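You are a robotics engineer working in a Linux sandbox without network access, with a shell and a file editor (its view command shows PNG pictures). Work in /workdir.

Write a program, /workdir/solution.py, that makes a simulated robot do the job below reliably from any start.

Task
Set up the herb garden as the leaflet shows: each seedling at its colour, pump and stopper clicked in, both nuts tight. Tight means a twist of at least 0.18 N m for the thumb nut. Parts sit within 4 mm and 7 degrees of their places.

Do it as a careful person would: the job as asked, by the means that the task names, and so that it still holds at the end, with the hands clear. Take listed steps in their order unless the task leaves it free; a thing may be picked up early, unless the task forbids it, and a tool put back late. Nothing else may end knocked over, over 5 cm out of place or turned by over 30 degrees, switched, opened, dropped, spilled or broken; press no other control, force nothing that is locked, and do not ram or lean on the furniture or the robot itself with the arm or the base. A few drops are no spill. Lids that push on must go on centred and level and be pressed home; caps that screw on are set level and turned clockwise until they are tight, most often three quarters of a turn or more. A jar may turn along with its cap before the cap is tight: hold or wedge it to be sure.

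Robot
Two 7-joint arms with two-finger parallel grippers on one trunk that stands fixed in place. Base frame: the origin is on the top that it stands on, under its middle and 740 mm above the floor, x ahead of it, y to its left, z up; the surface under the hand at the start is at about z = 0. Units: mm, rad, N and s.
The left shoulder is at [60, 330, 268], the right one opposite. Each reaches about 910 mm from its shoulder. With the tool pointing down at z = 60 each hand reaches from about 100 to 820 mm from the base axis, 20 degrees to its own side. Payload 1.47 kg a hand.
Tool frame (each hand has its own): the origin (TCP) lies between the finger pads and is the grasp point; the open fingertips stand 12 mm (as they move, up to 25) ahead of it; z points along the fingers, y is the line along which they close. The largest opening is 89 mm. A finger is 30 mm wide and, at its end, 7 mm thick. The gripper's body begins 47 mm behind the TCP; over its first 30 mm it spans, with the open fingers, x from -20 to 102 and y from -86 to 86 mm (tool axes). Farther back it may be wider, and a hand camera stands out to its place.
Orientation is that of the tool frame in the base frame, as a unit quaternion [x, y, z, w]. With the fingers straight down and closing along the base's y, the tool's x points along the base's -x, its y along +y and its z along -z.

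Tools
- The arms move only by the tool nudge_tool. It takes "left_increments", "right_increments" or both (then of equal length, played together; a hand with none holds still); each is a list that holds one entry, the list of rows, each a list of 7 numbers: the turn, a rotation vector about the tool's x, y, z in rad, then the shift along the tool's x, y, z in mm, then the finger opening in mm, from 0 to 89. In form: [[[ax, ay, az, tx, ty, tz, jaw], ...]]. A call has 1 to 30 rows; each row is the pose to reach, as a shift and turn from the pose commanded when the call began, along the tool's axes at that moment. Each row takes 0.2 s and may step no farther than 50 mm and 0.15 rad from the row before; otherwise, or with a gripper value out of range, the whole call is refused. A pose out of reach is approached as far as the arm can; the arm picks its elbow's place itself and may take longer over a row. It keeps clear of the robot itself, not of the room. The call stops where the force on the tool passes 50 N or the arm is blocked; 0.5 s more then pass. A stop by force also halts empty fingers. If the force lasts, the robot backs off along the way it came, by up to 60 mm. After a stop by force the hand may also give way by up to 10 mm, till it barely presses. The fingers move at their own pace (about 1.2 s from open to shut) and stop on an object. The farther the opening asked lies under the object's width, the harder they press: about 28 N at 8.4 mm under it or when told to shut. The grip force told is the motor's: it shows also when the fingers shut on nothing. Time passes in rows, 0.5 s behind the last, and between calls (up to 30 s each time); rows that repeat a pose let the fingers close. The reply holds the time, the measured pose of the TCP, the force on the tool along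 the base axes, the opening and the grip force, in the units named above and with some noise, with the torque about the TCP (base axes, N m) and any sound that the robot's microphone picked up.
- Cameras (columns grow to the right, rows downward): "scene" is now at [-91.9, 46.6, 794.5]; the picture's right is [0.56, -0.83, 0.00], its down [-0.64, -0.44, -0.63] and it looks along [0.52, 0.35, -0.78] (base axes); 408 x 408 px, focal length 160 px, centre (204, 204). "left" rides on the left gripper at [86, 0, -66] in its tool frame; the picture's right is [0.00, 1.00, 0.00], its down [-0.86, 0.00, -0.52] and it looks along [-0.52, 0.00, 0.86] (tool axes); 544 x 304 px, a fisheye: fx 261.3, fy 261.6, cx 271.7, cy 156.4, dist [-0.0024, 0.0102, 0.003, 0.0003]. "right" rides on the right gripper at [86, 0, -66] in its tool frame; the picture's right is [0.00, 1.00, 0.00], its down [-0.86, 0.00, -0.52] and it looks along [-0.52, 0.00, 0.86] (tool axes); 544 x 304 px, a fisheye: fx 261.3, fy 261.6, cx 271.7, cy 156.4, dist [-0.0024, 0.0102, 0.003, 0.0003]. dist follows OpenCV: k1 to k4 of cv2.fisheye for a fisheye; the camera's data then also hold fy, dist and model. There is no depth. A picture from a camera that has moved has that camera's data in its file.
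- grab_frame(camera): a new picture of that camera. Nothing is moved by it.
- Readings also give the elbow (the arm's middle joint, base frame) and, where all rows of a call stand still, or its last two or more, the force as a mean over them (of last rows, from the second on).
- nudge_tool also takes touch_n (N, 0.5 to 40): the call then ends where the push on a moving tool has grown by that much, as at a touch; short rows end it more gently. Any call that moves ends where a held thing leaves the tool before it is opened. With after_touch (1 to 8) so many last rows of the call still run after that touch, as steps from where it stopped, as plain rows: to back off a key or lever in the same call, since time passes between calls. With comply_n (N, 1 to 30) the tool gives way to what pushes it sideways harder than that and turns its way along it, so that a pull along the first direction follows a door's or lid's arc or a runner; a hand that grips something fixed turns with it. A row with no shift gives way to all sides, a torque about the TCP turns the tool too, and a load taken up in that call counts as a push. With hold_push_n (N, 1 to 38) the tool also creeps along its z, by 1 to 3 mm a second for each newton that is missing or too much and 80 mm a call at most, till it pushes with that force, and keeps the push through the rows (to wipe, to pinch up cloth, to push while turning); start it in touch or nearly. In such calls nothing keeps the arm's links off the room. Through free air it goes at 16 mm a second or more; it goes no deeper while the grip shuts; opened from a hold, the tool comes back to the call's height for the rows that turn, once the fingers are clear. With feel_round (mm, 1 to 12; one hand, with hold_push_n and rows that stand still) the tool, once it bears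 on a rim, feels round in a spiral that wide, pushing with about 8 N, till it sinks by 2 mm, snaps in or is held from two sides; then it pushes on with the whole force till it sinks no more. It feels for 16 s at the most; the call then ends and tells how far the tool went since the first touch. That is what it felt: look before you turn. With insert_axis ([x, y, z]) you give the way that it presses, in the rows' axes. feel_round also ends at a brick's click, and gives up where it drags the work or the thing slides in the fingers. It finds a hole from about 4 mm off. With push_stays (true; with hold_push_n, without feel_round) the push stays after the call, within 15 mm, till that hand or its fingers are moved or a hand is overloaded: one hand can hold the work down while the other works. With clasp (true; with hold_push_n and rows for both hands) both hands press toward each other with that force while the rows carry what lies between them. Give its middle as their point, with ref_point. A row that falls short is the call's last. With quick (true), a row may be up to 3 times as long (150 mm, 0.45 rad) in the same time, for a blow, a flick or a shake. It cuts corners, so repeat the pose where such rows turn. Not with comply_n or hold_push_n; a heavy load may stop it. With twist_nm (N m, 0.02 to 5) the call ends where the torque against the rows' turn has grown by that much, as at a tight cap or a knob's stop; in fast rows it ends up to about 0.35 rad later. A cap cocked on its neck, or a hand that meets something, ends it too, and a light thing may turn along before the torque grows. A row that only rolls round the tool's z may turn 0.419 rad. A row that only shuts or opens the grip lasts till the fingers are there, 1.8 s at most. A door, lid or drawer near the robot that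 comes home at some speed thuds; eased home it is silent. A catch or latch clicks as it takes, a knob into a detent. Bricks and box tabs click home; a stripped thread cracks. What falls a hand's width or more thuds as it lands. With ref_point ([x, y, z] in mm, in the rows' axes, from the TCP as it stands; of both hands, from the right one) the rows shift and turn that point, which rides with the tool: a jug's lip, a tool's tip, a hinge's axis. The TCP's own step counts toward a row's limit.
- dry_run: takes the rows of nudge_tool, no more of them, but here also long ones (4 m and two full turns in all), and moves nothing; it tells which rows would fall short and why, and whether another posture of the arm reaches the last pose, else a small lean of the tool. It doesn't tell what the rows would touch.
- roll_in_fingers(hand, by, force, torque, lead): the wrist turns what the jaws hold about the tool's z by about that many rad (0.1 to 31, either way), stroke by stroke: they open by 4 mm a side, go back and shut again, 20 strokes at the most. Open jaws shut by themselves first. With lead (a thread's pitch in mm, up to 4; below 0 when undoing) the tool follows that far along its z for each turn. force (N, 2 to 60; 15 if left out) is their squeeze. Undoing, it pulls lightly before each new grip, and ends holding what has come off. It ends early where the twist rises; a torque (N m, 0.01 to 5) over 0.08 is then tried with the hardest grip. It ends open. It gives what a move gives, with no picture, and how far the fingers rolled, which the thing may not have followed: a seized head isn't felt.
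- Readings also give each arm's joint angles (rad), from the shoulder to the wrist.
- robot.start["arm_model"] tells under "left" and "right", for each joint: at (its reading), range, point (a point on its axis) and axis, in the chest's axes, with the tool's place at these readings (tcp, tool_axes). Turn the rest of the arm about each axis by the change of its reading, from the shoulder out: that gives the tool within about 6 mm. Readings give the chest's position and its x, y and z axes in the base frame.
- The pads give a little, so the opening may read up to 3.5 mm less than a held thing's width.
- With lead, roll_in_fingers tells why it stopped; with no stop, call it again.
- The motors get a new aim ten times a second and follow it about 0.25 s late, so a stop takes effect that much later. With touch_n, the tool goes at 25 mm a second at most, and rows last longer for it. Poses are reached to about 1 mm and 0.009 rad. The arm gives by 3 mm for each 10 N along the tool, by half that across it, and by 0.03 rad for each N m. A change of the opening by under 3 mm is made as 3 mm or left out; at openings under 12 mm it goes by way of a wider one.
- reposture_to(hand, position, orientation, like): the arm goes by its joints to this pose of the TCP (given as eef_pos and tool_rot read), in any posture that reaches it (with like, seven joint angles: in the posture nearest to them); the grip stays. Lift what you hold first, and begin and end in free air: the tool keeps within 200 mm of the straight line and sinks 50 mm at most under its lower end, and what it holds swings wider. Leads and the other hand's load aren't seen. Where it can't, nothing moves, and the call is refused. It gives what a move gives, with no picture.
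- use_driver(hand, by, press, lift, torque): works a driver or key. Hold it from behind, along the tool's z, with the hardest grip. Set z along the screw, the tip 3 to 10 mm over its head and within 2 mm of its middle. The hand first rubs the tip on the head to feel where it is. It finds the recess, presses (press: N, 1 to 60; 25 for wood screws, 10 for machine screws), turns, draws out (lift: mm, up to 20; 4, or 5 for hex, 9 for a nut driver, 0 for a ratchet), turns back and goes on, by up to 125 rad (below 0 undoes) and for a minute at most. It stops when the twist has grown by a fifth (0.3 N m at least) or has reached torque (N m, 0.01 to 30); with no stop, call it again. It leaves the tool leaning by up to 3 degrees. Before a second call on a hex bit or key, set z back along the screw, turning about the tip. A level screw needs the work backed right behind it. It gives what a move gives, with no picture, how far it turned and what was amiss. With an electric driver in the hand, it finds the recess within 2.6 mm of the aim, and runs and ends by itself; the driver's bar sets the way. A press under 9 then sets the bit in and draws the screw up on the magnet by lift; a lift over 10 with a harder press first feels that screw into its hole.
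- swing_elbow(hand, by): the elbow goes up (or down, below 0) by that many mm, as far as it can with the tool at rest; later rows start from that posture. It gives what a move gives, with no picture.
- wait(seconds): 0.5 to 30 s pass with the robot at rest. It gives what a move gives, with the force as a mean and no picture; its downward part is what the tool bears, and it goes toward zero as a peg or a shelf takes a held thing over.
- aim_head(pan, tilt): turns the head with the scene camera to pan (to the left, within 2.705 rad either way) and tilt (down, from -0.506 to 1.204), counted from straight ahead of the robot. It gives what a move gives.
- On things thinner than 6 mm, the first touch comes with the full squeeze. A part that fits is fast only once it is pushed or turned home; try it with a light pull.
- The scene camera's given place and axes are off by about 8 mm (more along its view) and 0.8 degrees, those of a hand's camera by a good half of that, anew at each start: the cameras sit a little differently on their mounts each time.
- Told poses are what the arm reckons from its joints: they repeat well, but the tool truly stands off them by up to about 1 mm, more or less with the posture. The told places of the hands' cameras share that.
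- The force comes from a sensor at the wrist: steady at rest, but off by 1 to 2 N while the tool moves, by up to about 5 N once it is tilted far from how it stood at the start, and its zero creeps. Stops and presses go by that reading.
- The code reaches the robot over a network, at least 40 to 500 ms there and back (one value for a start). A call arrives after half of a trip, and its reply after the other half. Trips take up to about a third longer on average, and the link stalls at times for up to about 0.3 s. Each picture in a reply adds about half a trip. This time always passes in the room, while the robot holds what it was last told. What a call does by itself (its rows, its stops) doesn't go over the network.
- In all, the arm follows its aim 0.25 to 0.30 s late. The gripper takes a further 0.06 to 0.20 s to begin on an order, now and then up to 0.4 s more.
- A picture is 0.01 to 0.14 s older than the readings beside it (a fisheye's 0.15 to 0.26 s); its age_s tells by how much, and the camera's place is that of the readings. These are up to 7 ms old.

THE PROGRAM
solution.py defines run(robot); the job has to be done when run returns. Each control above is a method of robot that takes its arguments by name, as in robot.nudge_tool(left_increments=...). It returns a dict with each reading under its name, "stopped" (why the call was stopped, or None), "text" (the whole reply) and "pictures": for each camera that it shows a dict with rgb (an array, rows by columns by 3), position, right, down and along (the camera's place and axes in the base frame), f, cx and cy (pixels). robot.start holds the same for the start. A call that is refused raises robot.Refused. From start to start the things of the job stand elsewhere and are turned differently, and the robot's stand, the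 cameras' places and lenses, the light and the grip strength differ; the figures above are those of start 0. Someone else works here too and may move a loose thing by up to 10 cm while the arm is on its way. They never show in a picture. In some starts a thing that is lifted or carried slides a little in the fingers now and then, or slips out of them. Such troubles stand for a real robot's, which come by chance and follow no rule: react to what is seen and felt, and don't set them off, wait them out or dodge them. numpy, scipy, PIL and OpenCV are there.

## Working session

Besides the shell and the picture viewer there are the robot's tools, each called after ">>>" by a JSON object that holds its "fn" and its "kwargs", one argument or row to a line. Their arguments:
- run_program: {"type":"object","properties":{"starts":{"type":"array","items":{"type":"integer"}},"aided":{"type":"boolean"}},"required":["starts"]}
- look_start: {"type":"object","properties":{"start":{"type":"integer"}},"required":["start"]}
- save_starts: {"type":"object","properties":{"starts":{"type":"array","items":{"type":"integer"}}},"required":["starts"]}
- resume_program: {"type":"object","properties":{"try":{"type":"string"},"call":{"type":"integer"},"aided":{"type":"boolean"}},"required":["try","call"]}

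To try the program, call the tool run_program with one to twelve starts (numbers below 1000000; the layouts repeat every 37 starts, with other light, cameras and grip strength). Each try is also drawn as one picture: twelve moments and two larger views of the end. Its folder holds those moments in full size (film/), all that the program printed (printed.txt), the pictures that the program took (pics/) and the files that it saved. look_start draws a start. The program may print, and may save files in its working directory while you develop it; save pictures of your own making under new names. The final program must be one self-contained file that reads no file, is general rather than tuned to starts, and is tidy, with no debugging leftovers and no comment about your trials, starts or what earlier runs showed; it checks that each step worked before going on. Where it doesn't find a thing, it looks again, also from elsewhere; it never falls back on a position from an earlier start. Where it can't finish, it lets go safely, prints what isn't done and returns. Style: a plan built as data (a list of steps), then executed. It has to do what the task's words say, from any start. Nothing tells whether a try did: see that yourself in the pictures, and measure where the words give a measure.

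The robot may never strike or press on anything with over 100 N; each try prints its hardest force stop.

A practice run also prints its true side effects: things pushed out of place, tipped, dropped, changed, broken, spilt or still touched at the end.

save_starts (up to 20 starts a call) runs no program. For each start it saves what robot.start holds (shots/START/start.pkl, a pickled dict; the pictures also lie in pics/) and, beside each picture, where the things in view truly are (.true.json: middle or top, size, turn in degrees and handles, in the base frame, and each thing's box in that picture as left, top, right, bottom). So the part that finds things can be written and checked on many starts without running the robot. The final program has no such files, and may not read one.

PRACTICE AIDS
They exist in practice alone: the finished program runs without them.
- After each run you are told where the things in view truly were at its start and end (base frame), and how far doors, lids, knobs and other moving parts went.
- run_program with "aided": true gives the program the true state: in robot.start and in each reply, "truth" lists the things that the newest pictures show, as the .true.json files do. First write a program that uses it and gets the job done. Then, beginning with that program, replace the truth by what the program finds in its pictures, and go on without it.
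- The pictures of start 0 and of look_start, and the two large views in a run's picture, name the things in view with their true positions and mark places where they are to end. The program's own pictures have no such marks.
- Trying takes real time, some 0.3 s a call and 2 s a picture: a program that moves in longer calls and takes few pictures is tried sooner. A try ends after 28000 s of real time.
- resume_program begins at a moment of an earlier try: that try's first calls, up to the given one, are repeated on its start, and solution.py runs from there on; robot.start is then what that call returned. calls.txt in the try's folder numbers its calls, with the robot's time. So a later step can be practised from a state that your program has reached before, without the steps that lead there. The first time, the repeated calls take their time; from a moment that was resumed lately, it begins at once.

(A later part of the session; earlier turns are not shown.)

```bash
cd /workdir; cat src/f_rig.py
```

```text
# ---------------------------------------------------------------- the robot

CALL_LIMIT = 3000
ROW_STEP, ROW_TURN, SWING = 48.0, 0.14, 1.0
CLUTTER, PRESS_LIMIT = 70.0, 45.0
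CRUISE_HEIGHTS = (0, 110, 160, 210, 260, 310, 360, 410, 460, 510, 560)


class Trouble(Exception):
    """Something did not go as planned; the step may be tried again."""


class NoWay(Trouble):
    """A hand cannot get to where it was sent."""


class GiveUp(Exception):
    """Going on would be of no use."""


class Link:
    """The robot's controls and its latest readings."""

    def __init__(self, robot):
        self.robot, self.readings, self.calls, self.clicked = robot, dict(robot.start), 0, False

    def call(self, control, **arguments):
        self.calls += 1
        if self.calls > CALL_LIMIT:
            raise GiveUp("too many attempts were needed")
        try:
            reply = getattr(self.robot, control)(**arguments)
        except self.robot.Refused as refusal:
            raise NoWay(f"{control} was refused: {refusal}") from refusal
        self.readings.update(reply)
        self.clicked |= any(sound in reply.get("heard", "") for sound in ("snap", "click"))
        return reply


class Hand:
    """One arm with its gripper and camera."""

    def __init__(self, link, side):
        self.link, self.side, self.arm = link, side, Arm(link.readings, side)
        self.opening, self.mount = 89.0, np.zeros(6)
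        self.gains = white_balance(link.readings["pictures"][side])
        self.load, self.load_pose, self.setbacks = None, None, []

    def reading(self, name):
        return np.array(self.link.readings[f"{self.side}_{name}"], float)

    @property
    def pose(self):
        return pose_of(self.reading("eef_pos"), Rotation.from_quat(self.reading("tool_rot")).as_matrix())

    @property
    def joints(self):
        return self.reading("joint angles")

    @property
    def width(self):
        return float(self.reading("gripper_width"))

    @property
    def force(self):
        return self.reading("contact_force")

    def view(self, picture):
        self.gains = white_balance(picture, self.gains)
        if self.width > 88 and not self.mount.any():
            fit = find_mount(picture, self.pose, self.gains)
            self.mount[:3] = origin(fit.pose) * (fit.quality > 0.5)
        view = View(picture, self.pose, self.width, self.mount, self.gains)
        if self.load:
            view.screens.append((self.load.kind.model, self.pose @ self.load_pose))
        return view

    def look(self):
        return self.view(self.link.call("grab_frame", camera=self.side)["pictures"][self.side])

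    def nudge(self, poses, **options):
        start = self.pose
        rows = [[*turn_between(start, pose), *carry(inverse(start), origin(pose)), self.opening] for pose in poses]
        return self.link.call("nudge_tool", **{f"{self.side}_increments": [np.round(rows, 5).tolist()]}, **options)

    def follow(self, path, step=ROW_STEP, **options):
        """Moves along a list of poses and comes to rest. Tells whether a touch stopped it first."""
        done = 0
        while done < len(path):
            poses = [self.pose]
            while done < len(path) and len(poses) < 20:
                poses += line_of(poses[-1], path[done], step, ROW_TURN)
                done += 1
            reply = self.nudge(poses[1:] + [poses[-1]] * 2 * (done == len(path)), **options)
            if reply["stopped"]:
                if "as much as was asked" in reply["stopped"]:
                    return True
                raise Trouble(reply["stopped"])
            if f"{self.side} hand out of reach" in reply["text"] and norm(origin(self.pose) - origin(poses[-1])) > 3:
                raise NoWay(f"the {self.side} hand fell short of {origin(poses[-1]).round()}")
        return False

    def move(self, pose, step=ROW_STEP, **options):
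        return self.follow(line_of(self.pose, pose, step, ROW_TURN), step, **options)

    def descend(self, pose):
        """Goes down to a pose, ready to stop at anything in the way."""
        if self.move(pose, step=5, touch_n=6) and self.pose[2, 3] > pose[2, 3] + 2:
            self.setbacks += [pose, pose @ spin(z=np.pi)]
            raise Trouble(f"the {self.side} hand met something at {origin(self.pose).round()}")

    def settle(self, pose):
        """Makes good what the arm fell short of a pose."""
        for _ in range(2):
            if norm(origin(self.pose) - origin(pose)) > 0.4 or norm(turn_between(self.pose, pose)) > 0.004:
                self.move(pose, step=5, touch_n=6)

    def lower(self, pose, start, end=-7):
        """Lowers the load till it bears, slowly between two heights above a tool pose. Returns the height that it got to."""
        if self.pose[2, 3] < pose[2, 3] + start - 2 or not self.move(raised(pose, start), step=5, touch_n=5):
            self.settle(raised(pose, min(start, self.pose[2, 3] - pose[2, 3])))
            self.move(raised(pose, end), step=1.5, touch_n=4)
        note("lowered", self, pose)
        return self.pose[2, 3] - pose[2, 3]

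    def feel(self, force, radius):
        """Feels round for the opening under the load."""
        down = (self.pose[:3, :3].T @ -UP).tolist()
        self.nudge([self.pose] * 2, hold_push_n=force, feel_round=radius, insert_axis=down)
        note("felt", self, self.pose, self.link.readings["stopped"])

    def press(self, floor):
        """Presses down harder and harder, till a click or the height floor, and takes the strain off again."""
        aim = origin(self.pose)
        for _ in range(16):
            if self.link.clicked or self.force[2] > PRESS_LIMIT or self.pose[2, 3] < floor:
                break
            step = np.r_[0.15 * self.force[:2], -np.clip((PRESS_LIMIT + 2 - self.force[2]) / 2, 1, 3.5)]
            stopped = self.nudge([shift(*step) @ self.pose] * 3)["stopped"]
            aim = origin(self.pose) if stopped else aim + step
            note("press", self, raised(self.pose, floor + 7 - self.pose[2, 3]), self.link.clicked)
        self.move(shift(*origin(self.pose) - aim) @ self.pose, step=4)
        note("eased", self)

    def screw(self, torque):
        """Turns what stands between the fingers clockwise till it resists with a torque. Returns how far, or None."""
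        rolled = 0.0
        for _ in range(12):
            reply = self.link.call("roll_in_fingers", hand=self.side, by=15, force=20, torque=torque, lead=1.0)
            note("rolled", self, self.pose, extra(reply))
            rolled += reply.get("fingers rolled", 0.0)
            if "rose to the torque" in (reply["stopped"] or ""):
                return rolled
            if rolled > 70:
                break
        return None

    def rise(self, height):
        """Goes straight up, slowly at first, as far as the arm reaches."""
        stages = [stage for stage in (2, 5, 9, 15, 25, 40, 60) if stage < height] + [height]
        with contextlib.suppress(NoWay):
            self.follow([raised(self.pose, stage) for stage in stages], 25)

    @contextlib.contextmanager
    def dipping(self):
        """Whatever happens meanwhile, the hand comes back up to its present height."""
        height = self.pose[2, 3]
        try:
            yield
        finally:
            if self.pose[2, 3] < height - 2:
                self.rise(height - self.pose[2, 3])

    def grip(self, opening):
        self.opening = float(np.clip(opening, 0, 89))
        self.nudge([self.pose])

    def holds(self, kind):
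        return self.reading("grip_force") > 5 and max(kind.width - 4, self.opening + 0.8, 3) < self.width < kind.width + 3

    def solids(self, joints):
        """The room that this arm takes in a posture."""
        gripper = balls_at(self.arm.poses(joints[None]), rod((20, 0, -60), (0, 0, -200), 95, 3))[0]
        return self.arm.column(joints[0]) + self.arm.links(joints) + ball_solids(gripper)

    def load_balls(self):
        return balls_at(self.load_pose[None], part_balls(self.load.kind))[0] if self.load else None

    @staticmethod
    def shape(opening, load):
        return gripper_balls(round(opening)) if load is None else np.vstack([gripper_balls(round(opening)), load])

    def room(self, joints, things, body, opening, load=None):
        """For each posture, the distances that the arm keeps from the things and from the robot's body."""
        balls = balls_at(self.arm.poses(joints), self.shape(opening, load))
        links = self.arm.balls(joints)[:, 3:]
        from_body = np.minimum(clearance(balls, body + self.arm.keep_out), clearance(links, body) + 12)
        if load is not None:
            from_body = np.minimum(from_body, self.arm.shoulder_room(joints, balls[:, -len(load):]))
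        return np.minimum(clearance(balls, things), clearance(links, things) + 12), from_body

    def ladder(self, pose, near, things, body, opening, load, berth=3):
        """Poses straight above a pose and their postures, as far up as the hand can go and keep a berth."""
        poses = np.array([raised(pose, height) for height in np.arange(0, max(580 - pose[2, 3], 1), 23.0)])
        joints, reached = self.arm.postures(poses, near, margin=0.03)
        room = np.minimum(*self.room(joints, things, body, opening, load))
        fine = reached & (room > min(room[0], berth) - 1)
        count = 1 + np.argmin(np.append(fine[1:], False))
        return poses[:count], joints[:count]

    def detours(self, ends, height):
        """Lists of postures that may lead from one end to the other: farther out, or upright at some radius."""
        arm, poses = self.arm, self.arm.poses(ends)
        outward = unit((poses[:, :3, 3] - arm.base) * (1, 1, 0))
        for run in (50, 130):
            joints, reached = arm.postures([shift(*run * way) @ pose for way, pose in zip(outward, poses)], ends)
            if reached.all():
                yield list(joints)
        joints, reached = arm.postures([tool_down(arm.base + (radius, 0, height), np.pi) for radius in (400, 300, 220, 160)])
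        for middle in joints[reached]:
            yield [np.r_[end[0] + end[2], middle[1:6], end[6]] for end in ends]

    def route(self, goal, things, body, wary):
        """The shortest clear way to a pose: a pose straight above the hand, postures across and a pose above the goal."""
        arm, opening, load, berth = self.arm, self.width, self.load_balls(), 20 if wary else 3
        rise, rise_joints = self.ladder(self.pose, self.joints, things, body, opening, load, berth)
        fall, fall_joints = self.ladder(goal, arm.postures([goal])[0][0], things, body, opening, load, berth)
        ways = {}
        for height in CRUISE_HEIGHTS:
            up, down = (min(np.searchsorted(poses[:, 2, 3], height), len(poses) - 1) for poses in (rise, fall))
            first, last = rise_joints[up], fall_joints[down]
            for detour in [[], *self.detours(np.array([first, last]), height)]:
                stations = [first, *detour, last]
                joints = np.vstack([between(a, b, 0.06) for a, b in zip([first] + stations, stations)])
                run = np.cumsum(norm(np.diff(arm.poses(joints)[:, :3, 3], axis=0, prepend=[origin(rise[up])])))
                ways[run[-1] + (46 if self.load else 23) * (up + down) + 40 * len(detour)] = up, down, stations, joints, run
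        best, widest = None, -12.0
        for _, (up, down, stations, joints, run) in sorted(ways.items()):
            from_things, from_body = self.room(joints, things, body, opening, load)
            room = np.minimum(from_things, from_body * (0.45 if wary else 1) + 4)
            wanted = np.minimum(22, np.minimum(max(room[0], -9) + run / 4, max(room[-1], -9) + (run[-1] - run) / 4))
            lowest = balls_at(arm.poses(joints), self.shape(opening, load))[..., 2].min()
            spare = min(np.min(room - wanted), (lowest - CLUTTER) / 10)
            if spare > widest:
                best, widest = (rise[up], stations, fall[down]), spare
            if spare >= -0.5:
                break
        if best is None:
            raise NoWay(f"the {self.side} hand has no clear way to {origin(goal).round()}")
        return best

    def back_out(self, things, body):
        """Moves level to where there is more room, as from under the other arm's shoulder."""
        load = self.load_balls()
        top = self.ladder(self.pose, self.joints, things, body, self.width, load, 20)[0][-1]
        ways = np.array([[shift(run * np.cos(yaw), run * np.sin(yaw)) @ top for run in range(0, 91, 15)]
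                         for yaw in np.arange(12) * np.pi / 6])
        joints, reached = self.arm.postures(ways.reshape(-1, 4, 4), self.joints, margin=0.03)
        room = np.where(reached, np.minimum(*self.room(joints, things, body, self.width, load)), -99).reshape(12, -1)
        best = np.argmax(np.where(room.min(1) > min(room[0, 0], 5) - 1, room.sum(1), -np.inf))
        if room[best, -1] > room[0, 0] + 5:
            with contextlib.suppress(NoWay):
                self.follow([top, ways[best, -1]], 25)

    def go(self, goal, things, body):
        """Goes to a pose. If that fails, it backs out and tries once more, keeping farther from the robot's body."""
        try:
            self.traverse(*self.route(goal, things, body, wary=False), goal)
        except NoWay:
            self.back_out(things, body)
            self.traverse(*self.route(goal, things, body, wary=True), goal)

    def traverse(self, top, stations, above, goal):
        if top[2, 3] > self.pose[2, 3] + 1:
            self.move(top)
        for first, last in zip(stations, stations[1:]):
            weights = np.array([1, 1, 1, 1, 1, 1, 0.3])
            for posture in np.linspace(first, last, int(np.ceil(np.abs((last - first) * weights).max() / SWING)) + 1)[1:]:
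                self.reposture(above if np.allclose(posture, stations[-1]) else self.arm.poses(posture[None])[0], posture)
        self.move(goal)

    def reposture(self, pose, posture):
        reply = self.link.call("reposture_to", hand=self.side, position=origin(pose).tolist(),
                               orientation=Rotation.from_matrix(pose[:3, :3]).as_quat().tolist(), like=posture.tolist())
        if reply["stopped"]:
            raise Trouble(reply["stopped"])


def between(first, last, step):
    return np.linspace(first, last, int(np.abs(last - first).max() / step) + 2)[1:]
```

```bash
cd /workdir; cat src/g_bench.py
```

```text
# ---------------------------------------------------------------- the two hands at the table

PARKING = ((150, 540, 410), (90, 250, 560), (40, 250, 560), (0, 230, 560), (-35, 230, 560))
TALLEST, ELBOW_ROOM = 270, 270
MOUNT_PLAY = np.array([4, 4, 7, 0.008, 0.008, 0.008])


class Bench:
    """Moves the hands about the table and keeps track of what stands on it."""

    def __init__(self, robot):
        self.link = Link(robot)
        self.hands = [Hand(self.link, side) for side in ("left", "right")]
        self.things = [Thing(name) for name, kind in KINDS.items() for _ in range(kind.count)]
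        pictures = robot.start["pictures"]
        scene = View(pictures["scene"], gains=white_balance(pictures["scene"]))
        self.wall = find_wall([scene] + [hand.view(pictures[hand.side]) for hand in self.hands])
        self.middle = carry(inverse(self.wall), scene.onto(scene.centre, 0.0))[1]
        self.area = (-840, -40), (self.middle - 720, self.middle + 800)
        self.explored, self.clutter = False, [block(around(6000), around(6000), (0, TALLEST))]
        self.doubts, self.racks, self.spots = [], [], np.zeros((0, 3))
        self.fixed = HEAD_POLE + [solid for hand in self.hands for solid in hand.arm.column()]
        self.parking = {hand: self.parking_posture(hand) for hand in self.hands}

    def named(self, name):
        return [thing for thing in self.things if thing.name == name]

    def other(self, hand):
        return self.hands[hand is self.hands[0]]

    def resting(self, *without):
        carried = [hand.load for hand in self.hands]
        return [thing for thing in self.things if thing.pose is not None and thing not in (*without, *carried)]

    def solids(self, *without):
        return [TABLE_TOP, block((-25, 500), around(6000), (0, 2000), pose=self.wall), *self.clutter, *self.racks,
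                *(piece.placed(thing.pose) for thing in self.resting(*without) for piece in thing.kind.hull)]

    def scenery(self, point, *without):
        """The things that may stand before or behind a point in a close picture."""
        near = [thing for thing in self.resting(*without) if norm(thing.middle[:2] - point[:2]) < thing.kind.reach + 200]
        robot = [solid for solid in self.fixed if solid.distance(point) < 250]
        return [(robot, np.eye(4))] * bool(robot) + [(thing.kind.model, thing.pose) for thing in near]

    def relocate(self, thing, pose):
        """Notes that a thing has moved, and with it all that is fitted together with it."""
        motion = pose @ np.linalg.inv(thing.pose)
        for member in self.things:
            if member.root is thing.root:
                member.pose = motion @ member.pose

    def free_spots(self, thing, kind, towards):
        """Poses for a thing on the bare table in the attitude of a kind, well apart and the handiest first."""
        spots = self.spots[self.spots[:, 2] > min(kind.reach + 30, 110)] * (1, 1, 0)
        detour = norm(spots - thing.middle) + 0.5 * norm(spots - towards) + 2 * np.maximum(norm(spots) - 500, 0)
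        balls, solids, chosen = part_balls(kind), self.solids(thing)[1:], []
        for spot in spots[np.argsort(detour)]:
            if len(chosen) < 30 and all(norm(spot - other) > 60 for other in chosen):
                poses = np.array([standing(spot, yaw) @ kind.rest for yaw in kind.headings(np.pi / 4)])
                clear = poses[clearance(balls_at(poses, balls), solids + HEAD_POLE) > 30]
                chosen += [spot] * bool(len(clear))
                yield from clear

    def body(self, hand, parked=True):
        """The rest of the robot, as it stands or as it will once the other hand is parked."""
        other = self.other(hand)
        return HEAD_POLE + other.solids(self.parking[other] if parked else other.joints)

    def parking_posture(self, hand):
        """A posture as far from the other arm's work as an arm can swing to without nearing the wall."""
        arm, outward = hand.arm, np.sign(hand.arm.base[1]) * DEG
        for bearing, radius, height in PARKING:
            sweep = np.linspace(arm.bearing(origin(hand.pose)), bearing * outward, 12)
            way = arm.base + np.c_[np.cos(sweep), np.sin(sweep), 0 * sweep] * np.r_[[200] * 11, radius][:, None]
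            if carry(inverse(self.wall), way)[:, 0].max() < -170:
                break
        return arm.postures([tool_down(way[-1] + height * UP, bearing * outward + np.pi)])[0][0]

    def park(self, hand):
        pose = hand.arm.poses(self.parking[hand][None])[0]
        if norm(origin(hand.pose) - origin(pose)) > 10:
            hand.go(pose, self.solids(), self.body(hand, parked=False))

    def travel(self, hand, goal):
        """Brings a hand to a pose by a clear way, with the other hand parked."""
        self.park(self.other(hand))
        hand.go(goal, self.solids(), self.body(hand))

    def sight(self, camera, points, solids=()):
        """How well a hand's camera in a pose would show each of the points, from 0 to 1."""
        local = carry(inverse(camera), points)
        distance = norm(local)
        across, down = (unit(local[:, :2]) * np.arccos(local[:, 2:] / distance[:, None])).T
        seen = (np.abs(across) < 0.9) & (np.abs(down) < 0.52) & ((down < 0.1) | (np.abs(across) < 0.25))
        if solids:
            seen[seen] = first_hits(solids, origin(camera), points[seen] - origin(camera))[0] > 1
        return seen * np.minimum(520 / distance, 1) ** 2

    def blinds(self, hand, joints):
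        """What may stand between a hand's camera and the table."""
        upright = [piece.placed(thing.pose) for thing in self.resting() if thing.name in BY_THE_WALL for piece in thing.kind.hull]
        return upright + self.fixed + hand.arm.links(joints)

    def vantages(self, hands, points, weights, aims, distance, used):
        """Hands and clear poses by how much they show of the weighted points, unlike the views used so far."""
        turns = np.array([tool_down((0, 0, 0), yaw * DEG, pitch * DEG) for pitch in (-31, -15, 0) for yaw in range(0, 360, 20)])
        offsets = -distance * (turns @ CAMERA)[:, :3, 2] - (turns @ CAMERA)[:, :3, 3]
        poses = np.array([shift(*(aim + offset)) @ turn for aim in aims for offset, turn in zip(offsets, turns)])
        choices = []
        for hand in hands:
            near = poses[(norm(poses[:, :2, 3] - hand.arm.base[:2]) < 760) & (poses[:, 0, 3] > -150)]
            if not len(near):
                continue
            joints, reached = hand.arm.postures(near, margin=0.25)
            idle = bool(used) and used[-1].mount is not hand.mount
            for pose, posture in zip(near[reached], joints[reached]):
                novelty = min([2, *(norm(turn_between(view.tool, pose)) + norm(origin(view.tool) - origin(pose)) / 300
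                                    for view in used)])
                appeal = novelty / (1 + 0.15 * idle + 0.05 * np.abs(posture - hand.joints).max() + 0.1 * abs(posture[4]))
                choices.append((appeal * self.sight(pose @ CAMERA, points) @ weights, appeal, hand, pose, posture))
        solids, bodies, checked = self.solids(), {hand: self.body(hand) for hand in hands}, []
        for hope, appeal, hand, pose, posture in sorted(choices, key=lambda choice: -choice[0])[:300]:
            while checked and checked[-1][0] >= hope:
                yield checked.pop()[1:]
            if hope > 0 and min(hand.room(posture[None], solids, bodies[hand], 89))[0] > 30:
                gain = appeal * self.sight(pose @ CAMERA, points, self.blinds(hand, posture)) @ weights
                checked = sorted([*checked, (gain, hand, pose)], key=lambda choice: choice[0])
        yield from (choice[1:] for choice in reversed(checked))

    def snapshot(self, hands, points, weights, aims, distance, views):
        """Adds a picture from the best vantage that a hand can get to, and returns that hand."""
        for hand, pose in itertools.islice(self.vantages(hands, points, weights, aims, distance, views), 8):
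            with contextlib.suppress(NoWay):
                self.travel(hand, pose)
                views.append(hand.look())
                return hand
        return None

    def views_of(self, hand, thing, distances):
        """Pictures of a thing from different sides, as many as the hand can get."""
        points, views = carry(thing.pose, thing.kind.corners), []
        aims = [carry(thing.pose, (share * thing.kind.reach, 0, thing.kind.height)) for share in (0, -0.5, 0.5)]
        for distance in distances:
            self.snapshot([hand], points, np.ones(len(points)), aims, distance, views)
        return views

    def survey(self, focus=None):
        """Looks over the table, first round a focus if there is one, till the things without a pose are found."""
        lost = [thing for thing in self.things if thing.pose is None or not self.explored]
        points, aims = (level_grid(self.wall, *self.area, cell).reshape(-1, 3) for cell in (50, 190))
        unseen, views, before = np.ones(len(points)), [], []
        if focus is not None:
            aims = np.vstack([aims, focus * (1, 1, 0)])

        def trust(point):
            if self.explored and any(solid.distance(point) < 0 for solid in self.clutter):
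                return 0.0
            aside = abs(carry(inverse(self.wall), point)[1] - self.middle - 100) if focus is None else 2 * norm(point - focus)
            return 0.4 ** sum(norm((point - doubt)[:2]) < 25 for doubt in self.doubts) / (1 + (aside / 700) ** 4)

        for radius, looks in zip((110, 200, 400, 1000, 2000), (6 if focus is None else 2, 3, 3, 4, 4)):
            wanted = 1 if focus is None else np.exp(-0.5 * (norm(points - focus) / radius) ** 2)
            for _ in range(looks):
                if hand := self.snapshot(self.hands, points, unseen * wanted, aims, 520 if focus is None else 420, views):
                    unseen *= 1 - 0.7 * self.sight(views[-1].pose, points, self.blinds(hand, hand.joints))
            for thing in lost:
                thing.pose = None
            chart = Chart(views, self.wall, *self.area, 4.0)
            scores = search(chart, self.things, self.fixed, trust, spilt=self.explored)
            doubtful = self.doubtful(scores, before)
            if len(scores) == len(lost) and not doubtful:
                break
            before = [(thing.name, thing.middle) for thing in scores]
            points = np.vstack([points, *(carry(thing.pose, (0, 0, thing.kind.height)) for thing in doubtful)])
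            unseen = np.append(unseen, [25 * max(0.7 - scores[thing], 0.3 * (thing.name == "post")) for thing in doubtful])
        for thing in lost:
            if thing.pose is None:
                raise GiveUp(f"the {thing.name} was not found")
        if not self.explored:
            self.spots, self.racks = chart.bare_spots(), chart.racks()
            self.fence()
        return views

    def fence(self):
        """Opens the kit's own stretch of the table to the hands. Whatever stands beyond it is only passed over."""
        ys = [carry(inverse(self.wall), thing.middle)[1] for thing in self.things if thing.name not in BY_THE_WALL]
        ends = (-3000, min(ys) - ELBOW_ROOM), (max(ys) + ELBOW_ROOM, 3000)
        self.explored, self.clutter = True, [block((-1000, 0), end, (0, TALLEST), pose=self.wall) for end in ends]

    def doubtful(self, scores, before):
        """The finds that need another look: weak ones not made before, and posts that do not start out in one rack."""
        posts = [thing for thing in scores if thing.name == "post"]
        apart = not self.explored and not any(norm(a.middle - b.middle) < 100 for a, b in itertools.combinations(posts, 2))
        return [thing for thing, score in scores.items() if apart and thing in posts
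                or score < 0.6 and not any(name == thing.name and norm(thing.middle - place) < 25 for name, place in before)]

    def explore(self):
        """Finds everything, and the spots of bare table that are clear of the wooden rests under the parts."""
        views = self.survey()
        for hand in self.hands:
            views += self.calibrate(hand, views)
        for thing in self.things:
            if thing.name not in BY_THE_WALL:
                thing.pose = measure(thing, views, 8, self.scenery(thing.middle, thing), turned=True).pose
            if thing.kind.support:
                footprint = thing.kind.hull[0].placed(standing(origin(thing.pose) * (1, 1, 0) - UP, heading(thing.pose)))
                self.spots[:, 2] = np.minimum(self.spots[:, 2], footprint.distance(self.spots * (1, 1, 0)) - 25)

    def examine(self, thing, slack, spilt=False):
        """Measures a thing closely from several sides and tells how well it showed. If spilt, it may lie any way."""
        hand = min(self.hands, key=lambda hand: norm(thing.middle - hand.arm.base))
        views = self.views_of(hand, thing, (320, 280, 400) if thing.kind.reach > SMALL else (220, 220, 340))
        if not views:
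            return 0.0
        others, place = self.scenery(thing.middle, thing), standing(thing.middle * (1, 1, 0))
        attitudes = [kind for kind in ATTITUDES[thing.name] if spilt and kind is not thing.kind]
        guesses = [thing] + [Thing(thing.name, place @ kind.rest) for kind in attitudes]
        fit = max((measure(guess, views, slack, others, turned=spilt) for guess in guesses), key=lambda fit: fit.quality)
        note("locate", thing, fit)
        if fit.quality > CLEARLY_SEEN:
            self.relocate(thing, fit.pose)
        return fit.quality

    def seek(self, thing):
        """Finds a thing again that is not where it was taken to be, first near there and then anywhere."""
        if (thing.base or thing.askew or thing.kind.reach > SMALL) and self.examine(thing, 25) > CLEARLY_SEEN:
            return
        if thing.base or any(rider.base is thing for rider in self.things):
            raise Trouble(f"the {thing.name} cannot be made out")
        finds, place = [(0.0, thing.pose)], thing.middle * (1, 1, 0)
        try:
            for focus in (place, place, None, None):
                thing.pose, thing.askew = None, False
                self.survey(focus)
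                finds.append((self.examine(thing, 10, spilt=True), thing.pose))
                if finds[-1][0] > CLEARLY_SEEN:
                    break
                self.doubts.append(thing.middle)
        finally:
            thing.pose = max(finds, key=lambda find: find[0])[1]

    def calibrate(self, hand, far_views):
        """Finds how a hand's camera sits on its mount from several views of one thing, and returns those."""
        for thing in [*self.named("tank"), *self.named("deck"), *self.named("lamp"), *self.named("basket")]:
            if norm(thing.middle - hand.arm.base) < 640:
                views = self.views_of(hand, thing, (300, 220, 220, 300))
                if len(views) >= 3:
                    own = views + [view for view in far_views if view.mount is hand.mount]
                    others = self.scenery(thing.middle, thing)
                    thing.pose = measure(thing, own, 10, others, turned=True).pose
                    fit = measure(thing, own, 8, others, MOUNT_PLAY)
                    if fit.quality > CLEARLY_SEEN:
                        thing.pose = fit.pose
                        return views
                    hand.mount[:] = 0
        return []
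```

```bash
cd /workdir; cat src/i_job.py; cat /tmp/st2.py; cat /tmp/b.py
```

```text
# ---------------------------------------------------------------- handling parts

class Missing(Trouble):
    """A thing is not where it was taken to be."""

    def __init__(self, thing):
        super().__init__(f"the {thing.name} is not where it was")
        self.thing = thing


class Worker:
    """Picks parts up, carries them and lets go of them."""

    def __init__(self, bench):
        self.bench = bench

    def hover(self, hand, tool, height):
        """Brings a hand to a height above a tool pose, or as near to that as it reaches."""
        bench = self.bench
        poses = np.array([raised(tool, height * share) for share in (1, 0.85, 0.7, 0.55)])
        joints, reached = hand.arm.postures(poses, margin=0.06)
        goal = poses[np.argmax(reached & (hand.room(joints, [], bench.body(hand), hand.width)[1] > 3))]
        try:
            if norm((origin(goal) - origin(hand.pose))[:2]) > 20 or norm(turn_between(goal, hand.pose)) > 0.3:
                bench.travel(hand, goal)
            elif goal[2, 3] > hand.pose[2, 3] - 5:
                hand.move(goal)
            else:
                hand.descend(goal)
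        except NoWay:
            hand.setbacks.append(tool)
            raise

    def locate(self, thing, views, slack, turned=False):
        fit = measure(thing, views, slack, self.bench.scenery(thing.middle, thing), turned=turned)
        note("locate", thing, fit)
        if fit.quality < (SEEN / 2 if norm(origin(fit.pose) - origin(thing.pose)) < 1.5 else SEEN):
            raise Missing(thing)
        self.bench.relocate(thing, fit.pose)

    def mind_neighbours(self, thing, view):
        """Measures the small things round a thing anew, as far as a view shows them."""
        for other in self.bench.resting(thing):
            close = norm((other.middle - thing.middle)[:2]) < thing.kind.reach + 120
            if close and other.base is None and other.kind.reach < SMALL:
                fit = measure(other, [view], 8, self.bench.scenery(other.middle, other))
                if fit.quality > 0.5 and fit.count > 30:
                    note("locate", other, fit)
                    other.pose = fit.pose

    def fetch(self, things, goal):
        """Takes one of the things into a hand that can bring it to a goal, by way of the table if need be."""
        bench = self.bench
        for relays_left in (4, 3, 2, 1, 0):
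            grasp = best_grasp(bench, things, goal, bench.hands)
            direct = grasp.cost if grasp else np.inf
            if direct < AWKWARD or not relays_left:
                break
            cost, thing, spot = min((staging(bench, thing, goal) for thing in things), key=lambda choice: choice[0])
            if cost < direct:
                self.stand(self.pick(best_grasp(bench, [thing], spot, bench.hands), spot), spot)
                things = [thing]
            elif grasp:
                break
            else:
                self.make_room(things[0])
        return self.pick(grasp, goal)

    def make_room(self, thing):
        """Moves a loose neighbour that hems a thing in farther off, or else pushes the thing into the open."""
        bench = self.bench
        loose = [other for other in bench.resting(thing) if other.base is None and other.kind.holds]
        gaps = {other: min(piece.placed(other.pose).distance(thing.middle) for piece in other.kind.hull) for other in loose}
        near = sorted((other for other in loose if gaps[other] < thing.kind.reach + 80), key=gaps.get)
        if any(takeable(bench, thing, other) and self.set_aside(other, thing) for other in near):
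            return
        if not (self.shove(thing) or any(self.set_aside(other, thing) for other in near)):
            raise Missing(thing)

    def set_aside(self, other, thing):
        """Moves another thing well away from a thing, and tells whether that was possible."""
        bench = self.bench
        for spot in bench.free_spots(other, other.kind, other.middle) if takeable(bench, other) else ():
            aside = on_table(other.kind, spot)
            if norm(origin(spot) - thing.middle) > other.kind.reach + thing.kind.reach + 110:
                if grasp := best_grasp(bench, [other], aside, bench.hands):
                    self.stand(self.pick(grasp, aside), aside)
                    return True
        return False

    def shove(self, thing):
        """Pushes a thing over the table to where there is more room, and tells whether that was possible."""
        if thing.askew or thing.kind.support > 2 or not (shove := best_shove(self.bench, thing)):
            return False
        hand, tool, push = shove
        note("shove", hand, tool, thing.name, push)
        hand.grip(SHUT)
        self.hover(hand, tool, headroom(thing.kind))
        with hand.dipping():
            hand.descend(tool)
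            hand.move(shift(*push) @ tool, step=4, touch_n=6)
            thing.pose = shift(*(origin(hand.pose) - origin(tool) - unit(push) * SHOVE_GAP / 2) * (1, 1, 0)) @ thing.pose
            hand.move(shift(*-6 * unit(push)) @ hand.pose)
        hand.grip(89)
        self.bench.seek(thing)
        return True

    def approach(self, grasp, goal):
        """Brings the open fingers over a thing, measuring it on the way, and returns the grasp as corrected."""
        if grasp is None:
            raise Trouble("no hand can take the part to its place")
        hand, thing, kind = grasp.hand, grasp.thing, grasp.thing.kind
        note("pick", grasp)
        hand.grip(kind.width + APPROACH_GAP)
        in_sight = np.clip(65 / max(-grasp.tool[2, 0], 0.1), headroom(kind), headroom(kind) + 70)
        for height, slack in ((in_sight, 14), (headroom(kind), 4)):
            self.hover(hand, grasp.tool, height)
            view = hand.look()
            try:
                self.locate(thing, [view], slack, turned=slack > 10)
            except Missing:
                hand.setbacks.append(grasp.tool)
                raise
            if slack > 10:
                self.mind_neighbours(thing, view)
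            elif thing.name == "nut" and not (thing.base or thing.askew):
                thing.pose = right_way_round(thing, view)
            grasp = best_grasp(self.bench, [thing], goal, [hand], stay=3)
            if grasp is None or thing.kind is not kind:
                raise Trouble(f"the {thing.name} needs another grasp")
        self.hover(hand, grasp.tool, headroom(kind))
        return grasp

    def pick(self, grasp, goal):
        grasp = self.approach(grasp, goal)
        hand, thing, kind = grasp.hand, grasp.thing, grasp.thing.kind
        with hand.dipping():
            hand.descend(grasp.tool)
            hand.grip(kind.width - kind.squeeze)
            note("gripped", hand, grasp.tool)
            if not hand.holds(kind):
                hand.grip(kind.width + APPROACH_GAP)
                raise Missing(thing)
            hand.load, hand.load_pose = thing, squared(kind, inverse(hand.pose) @ thing.pose @ grasp.turn)
            if thing.askew and hand.move(raised(hand.pose, 10), step=2, touch_n=10):
                self.release(hand, thing.pose)
                raise Trouble(f"the {thing.name} is stuck")
            thing.askew = False
        return hand

    def check_load(self, hand, view):
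        """Notes it if a long load has sagged or swung in the fingers. Tells whether its pose there is known."""
        thing, tool, model = hand.load, hand.pose, hand.load.kind.model
        if not hand.holds(thing.kind):
            raise Trouble(f"the {thing.name} has slipped out of the fingers")
        if thing.kind.reach < SMALL:
            return True
        pads = standing(carry(tool, (0, 0, finger_tips(hand.width) - PAD_BACK)), heading(tool @ spin(z=np.pi / 2)) - np.pi / 2)
        steady, slid = measure_held(thing.kind, tool @ hand.load_pose, pads, view, self.bench.scenery(origin(tool)))
        note("load", hand, steady)
        note("load", hand, slid)
        if slid.count > 30 and slid.quality > max(steady.quality + (0.1 if slid.count > 300 else 0.25), CLEARLY_SEEN):
            hand.load_pose = inverse(tool) @ slid.pose
            view.screens[-1] = model, slid.pose
        return max(steady.quality, slid.quality) > CLEARLY_SEEN

    def aim(self, hand, goal):
        """The turn of a goal's pose at which a hand best sets down its load, if there is one."""
        costs = arriving(self.bench, hand, hand.load, goal, inverse(hand.load_pose)[None])[:, 0]
        return hand.load.kind.turns[np.argmin(costs)] if np.isfinite(costs.min()) else None

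    def release(self, hand, pose):
        """Lets go of the load, which comes to rest in a pose."""
        thing = hand.load
        thing.pose, hand.load = pose, None
        hand.grip(max(hand.width + RELEASE_GAP, 16))
        hand.rise(headroom(thing.kind))

    def stand(self, hand, *spots):
        """Puts the load on the table, at a spot if one is given. If something is in the way, it tries others."""
        bench, thing = self.bench, hand.load
        for tries_left in (2, 1, 0):
            spots = itertools.chain(spots, (on_table(kind, pose) for kind in (KINDS[thing.name], thing.kind)
                                            for pose in bench.free_spots(thing, kind, origin(hand.pose))))
            for spot in spots:
                if (turn := self.aim(hand, spot)) is not None:
                    break
            else:
                break
            with contextlib.suppress(NoWay):
                self.hover(hand, spot.pose @ turn @ inverse(hand.load_pose), spot.rise)
                self.check_load(hand, hand.look())
                with hand.dipping():
                    if hand.lower(spot.pose @ turn @ inverse(hand.load_pose), 5, -22) < 5 or not tries_left:
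                        return self.release(hand, raised(spot.pose, -TABLE_GAP))
            bench.spots[norm(bench.spots[:, :2] - spot.pose[:2, 3]) < 60, 2] = 0
            spots = ()
        raise Trouble(f"there is no room to put the {thing.name} down")

    def free_hands(self):
        for hand in self.bench.hands:
            if hand.load:
                self.stand(hand)

    def stand_down(self):
        """Puts down whatever is still held and takes both hands out of the way."""
        self.bench.link.calls = 0
        for _ in range(3):
            with contextlib.suppress(Trouble):
                for hand in self.bench.hands:
                    hand.load = hand.load if hand.load and hand.holds(hand.load.kind) else None
                self.free_hands()
                for hand in sorted(self.bench.hands, key=lambda hand: hand.pose[2, 3]):
                    self.bench.park(hand)
                return
exec(open('/workdir/tools/dev.py').read())
import copy,time
cases=pickle.load(open('/workdir/surveys/studs.pk','rb'))
print('above',sorted(round(float(c['low'][-1].split('off[')[1].split(']')[0].split()[2]),1) for c in cases if c['low'])[-8:])
def views(c):
    out=[]
    for t,side,R in c['G']:
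        p=dict(R['pictures'][side]); p['rgb']=cv2.imdecode(np.frombuffer(p['rgb'],np.uint8),1)
        tool=pose_of(R[side+'_eef_pos'],Rotation.from_quat(R[side+'_tool_rot']).as_matrix())
        v=View(p,tool,R[side+'_gripper_width'],c['mount'].copy(),white_balance(p)); v.screens.append((KINDS['nut'].model,tool@shift(z=29)@spin(x=np.pi))); out.append(v)
    return out
F=np.array([2.0,2,0,0,0,0]); R7=np.array([7.0,7,0,0,0,0])
def m0(P,V): return fit_model(STUD,P,V[-1:],F,(5,3,2,2))
def m1(P,V): return fit_model(STUD,P,V[-1:],R7,(3,2,2),start=sweep(STUD,P,V[-1:],R7,(),P))
def m2(P,V): return fit_model(STUD,P,V,R7,(3,2,2),start=sweep(STUD,P,V,R7,(),P))
def m3(P,V):
    return max((fit_model(STUD,P,V,R7,(4,3,2,2),start=(x,y,0,0,0,0)) for x,y in itertools.product((-6,-3,0,3,6),repeat=2)),key=lambda f:f.quality)
rng=np.random.default_rng(0); res=[]
for c in cases:
    ref=c['nut']
    if c['run']=='041_start1033' and c['t']>1500: ref=np.array([492.7,211,0])
    if ref is None: continue
    V=views(c); row=[norm(c['stud'][:2]-ref[:2])]; qs=[]
    for m in (m3,):
        e=[]
        for r in (1.5,6):
            a=rng.uniform(0,7); P=standing((ref[0]+r*np.cos(a),ref[1]+r*np.sin(a),212)); f=m(P,V); e.append(origin(f.pose)[:2]-ref[:2])
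        row+=[norm(e[0]),norm(e[1])]; qs.append(f.quality)
    res.append(row)
    if max(row[1:])>2.2 or qs[0]<.5: print(c['run'],c['t'],np.round(row,1),np.round(qs,2),'felt' if c['felt'] else '')
res=np.array(res); print(len(res)); print('was | m0 | m1 | m2 | m3')
for p in (50,80,95,100): print(p,np.percentile(res,p,0))
exec(open('/workdir/tools/dev.py').read()); exec(open('/workdir/tools/fake.py').read())
import base64
log=loadlog('041_start1033')
def garden(b,T,L):
    b.named('tank')[0].pose=T; used=set()
    for s in PLAN[:-2]:
        base=b.named(s.base)[0]; t=[t for t in b.named(s.part) if t not in used][0]; used.add(t); t.pose=base.pose@s.seat; t.base=base
def bench():
    f=Fake(1033%37); f.start=log[0][2]; b=Bench(f)
    poses,mounts,spots=pickle.loads(base64.b64decode(list(eval('{'+open('/workdir/runs/041_start1033/cache.txt').read()+'}').values())[0]))[:3]
    for t,p in zip(b.things,poses): t.pose=p
    for h,m in zip(b.hands,mounts): h.mount[:]=m
    b.spots=spots.astype(float); b.fence(); return b
if __name__=='__main__' and len(sys.argv)==1:
    b=bench(); garden(b,standing((393,342,0),-53*DEG),None); h=b.hands[0]
    for i in (823,824):
        J=np.array(log[i][2]['left_joint angles']); B=h.arm.balls(J[None])[0]
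        print(i,J,log[i][2]['left_elbow'])
        for t in b.things:
            d=np.array([clearance(B[None,j:j+1],[p.placed(t.pose) for p in t.kind.hull])[0] for j in range(len(B))])
            if d.min()<30: print(t.name,d.argmin(),d.min().round(1),B[d.argmin()])
    print(len(B)); 
    # search in try 040
    b=bench(); garden(b,standing((389.5,347,0),-52*DEG),None); nuts=b.named('nut'); nut=min(nuts,key=lambda t:abs(t.middle[1]+32)); nut.pose=None
    V=[]
    for n in ['708_left','711_left','715_left','718_left','722_left','728_left','736_left','744_right']:
        p=loadpic(f'/workdir/runs/040_start1033/pics/{n}.png'); h=b.hands[n.endswith('right')]; tool=View(p).told@inverse(CAMERA); V.append(View(p,tool,43,h.mount,white_balance(p)))
    for m in (2,5,8):
        ch=Chart(V[:m],b.wall,*b.area,4.0); nut.pose=None; sc=search(ch,b.things,b.fixed,lambda p:1,True); print(m,[(t.name,t.middle,s) for t,s in sc.items()])
        for kind in ATTITUDES['nut']: print('  ',kind.tilt,[(round(float(s),2),origin(p).round()) for s,p in ch.peaks(kind)])
        ch=Chart(V[:m],b.wall,*b.area,4.0)
        for kind in ATTITUDES['nut']: print('  raw',kind.tilt,[(round(float(s),2),origin(p).round()) for s,p in ch.peaks(kind) if norm(origin(p)[:2]-(514,202))<40])
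    ims=[crop(v,(514,202,13),30,3) for v in V]; sheet(ims)
```

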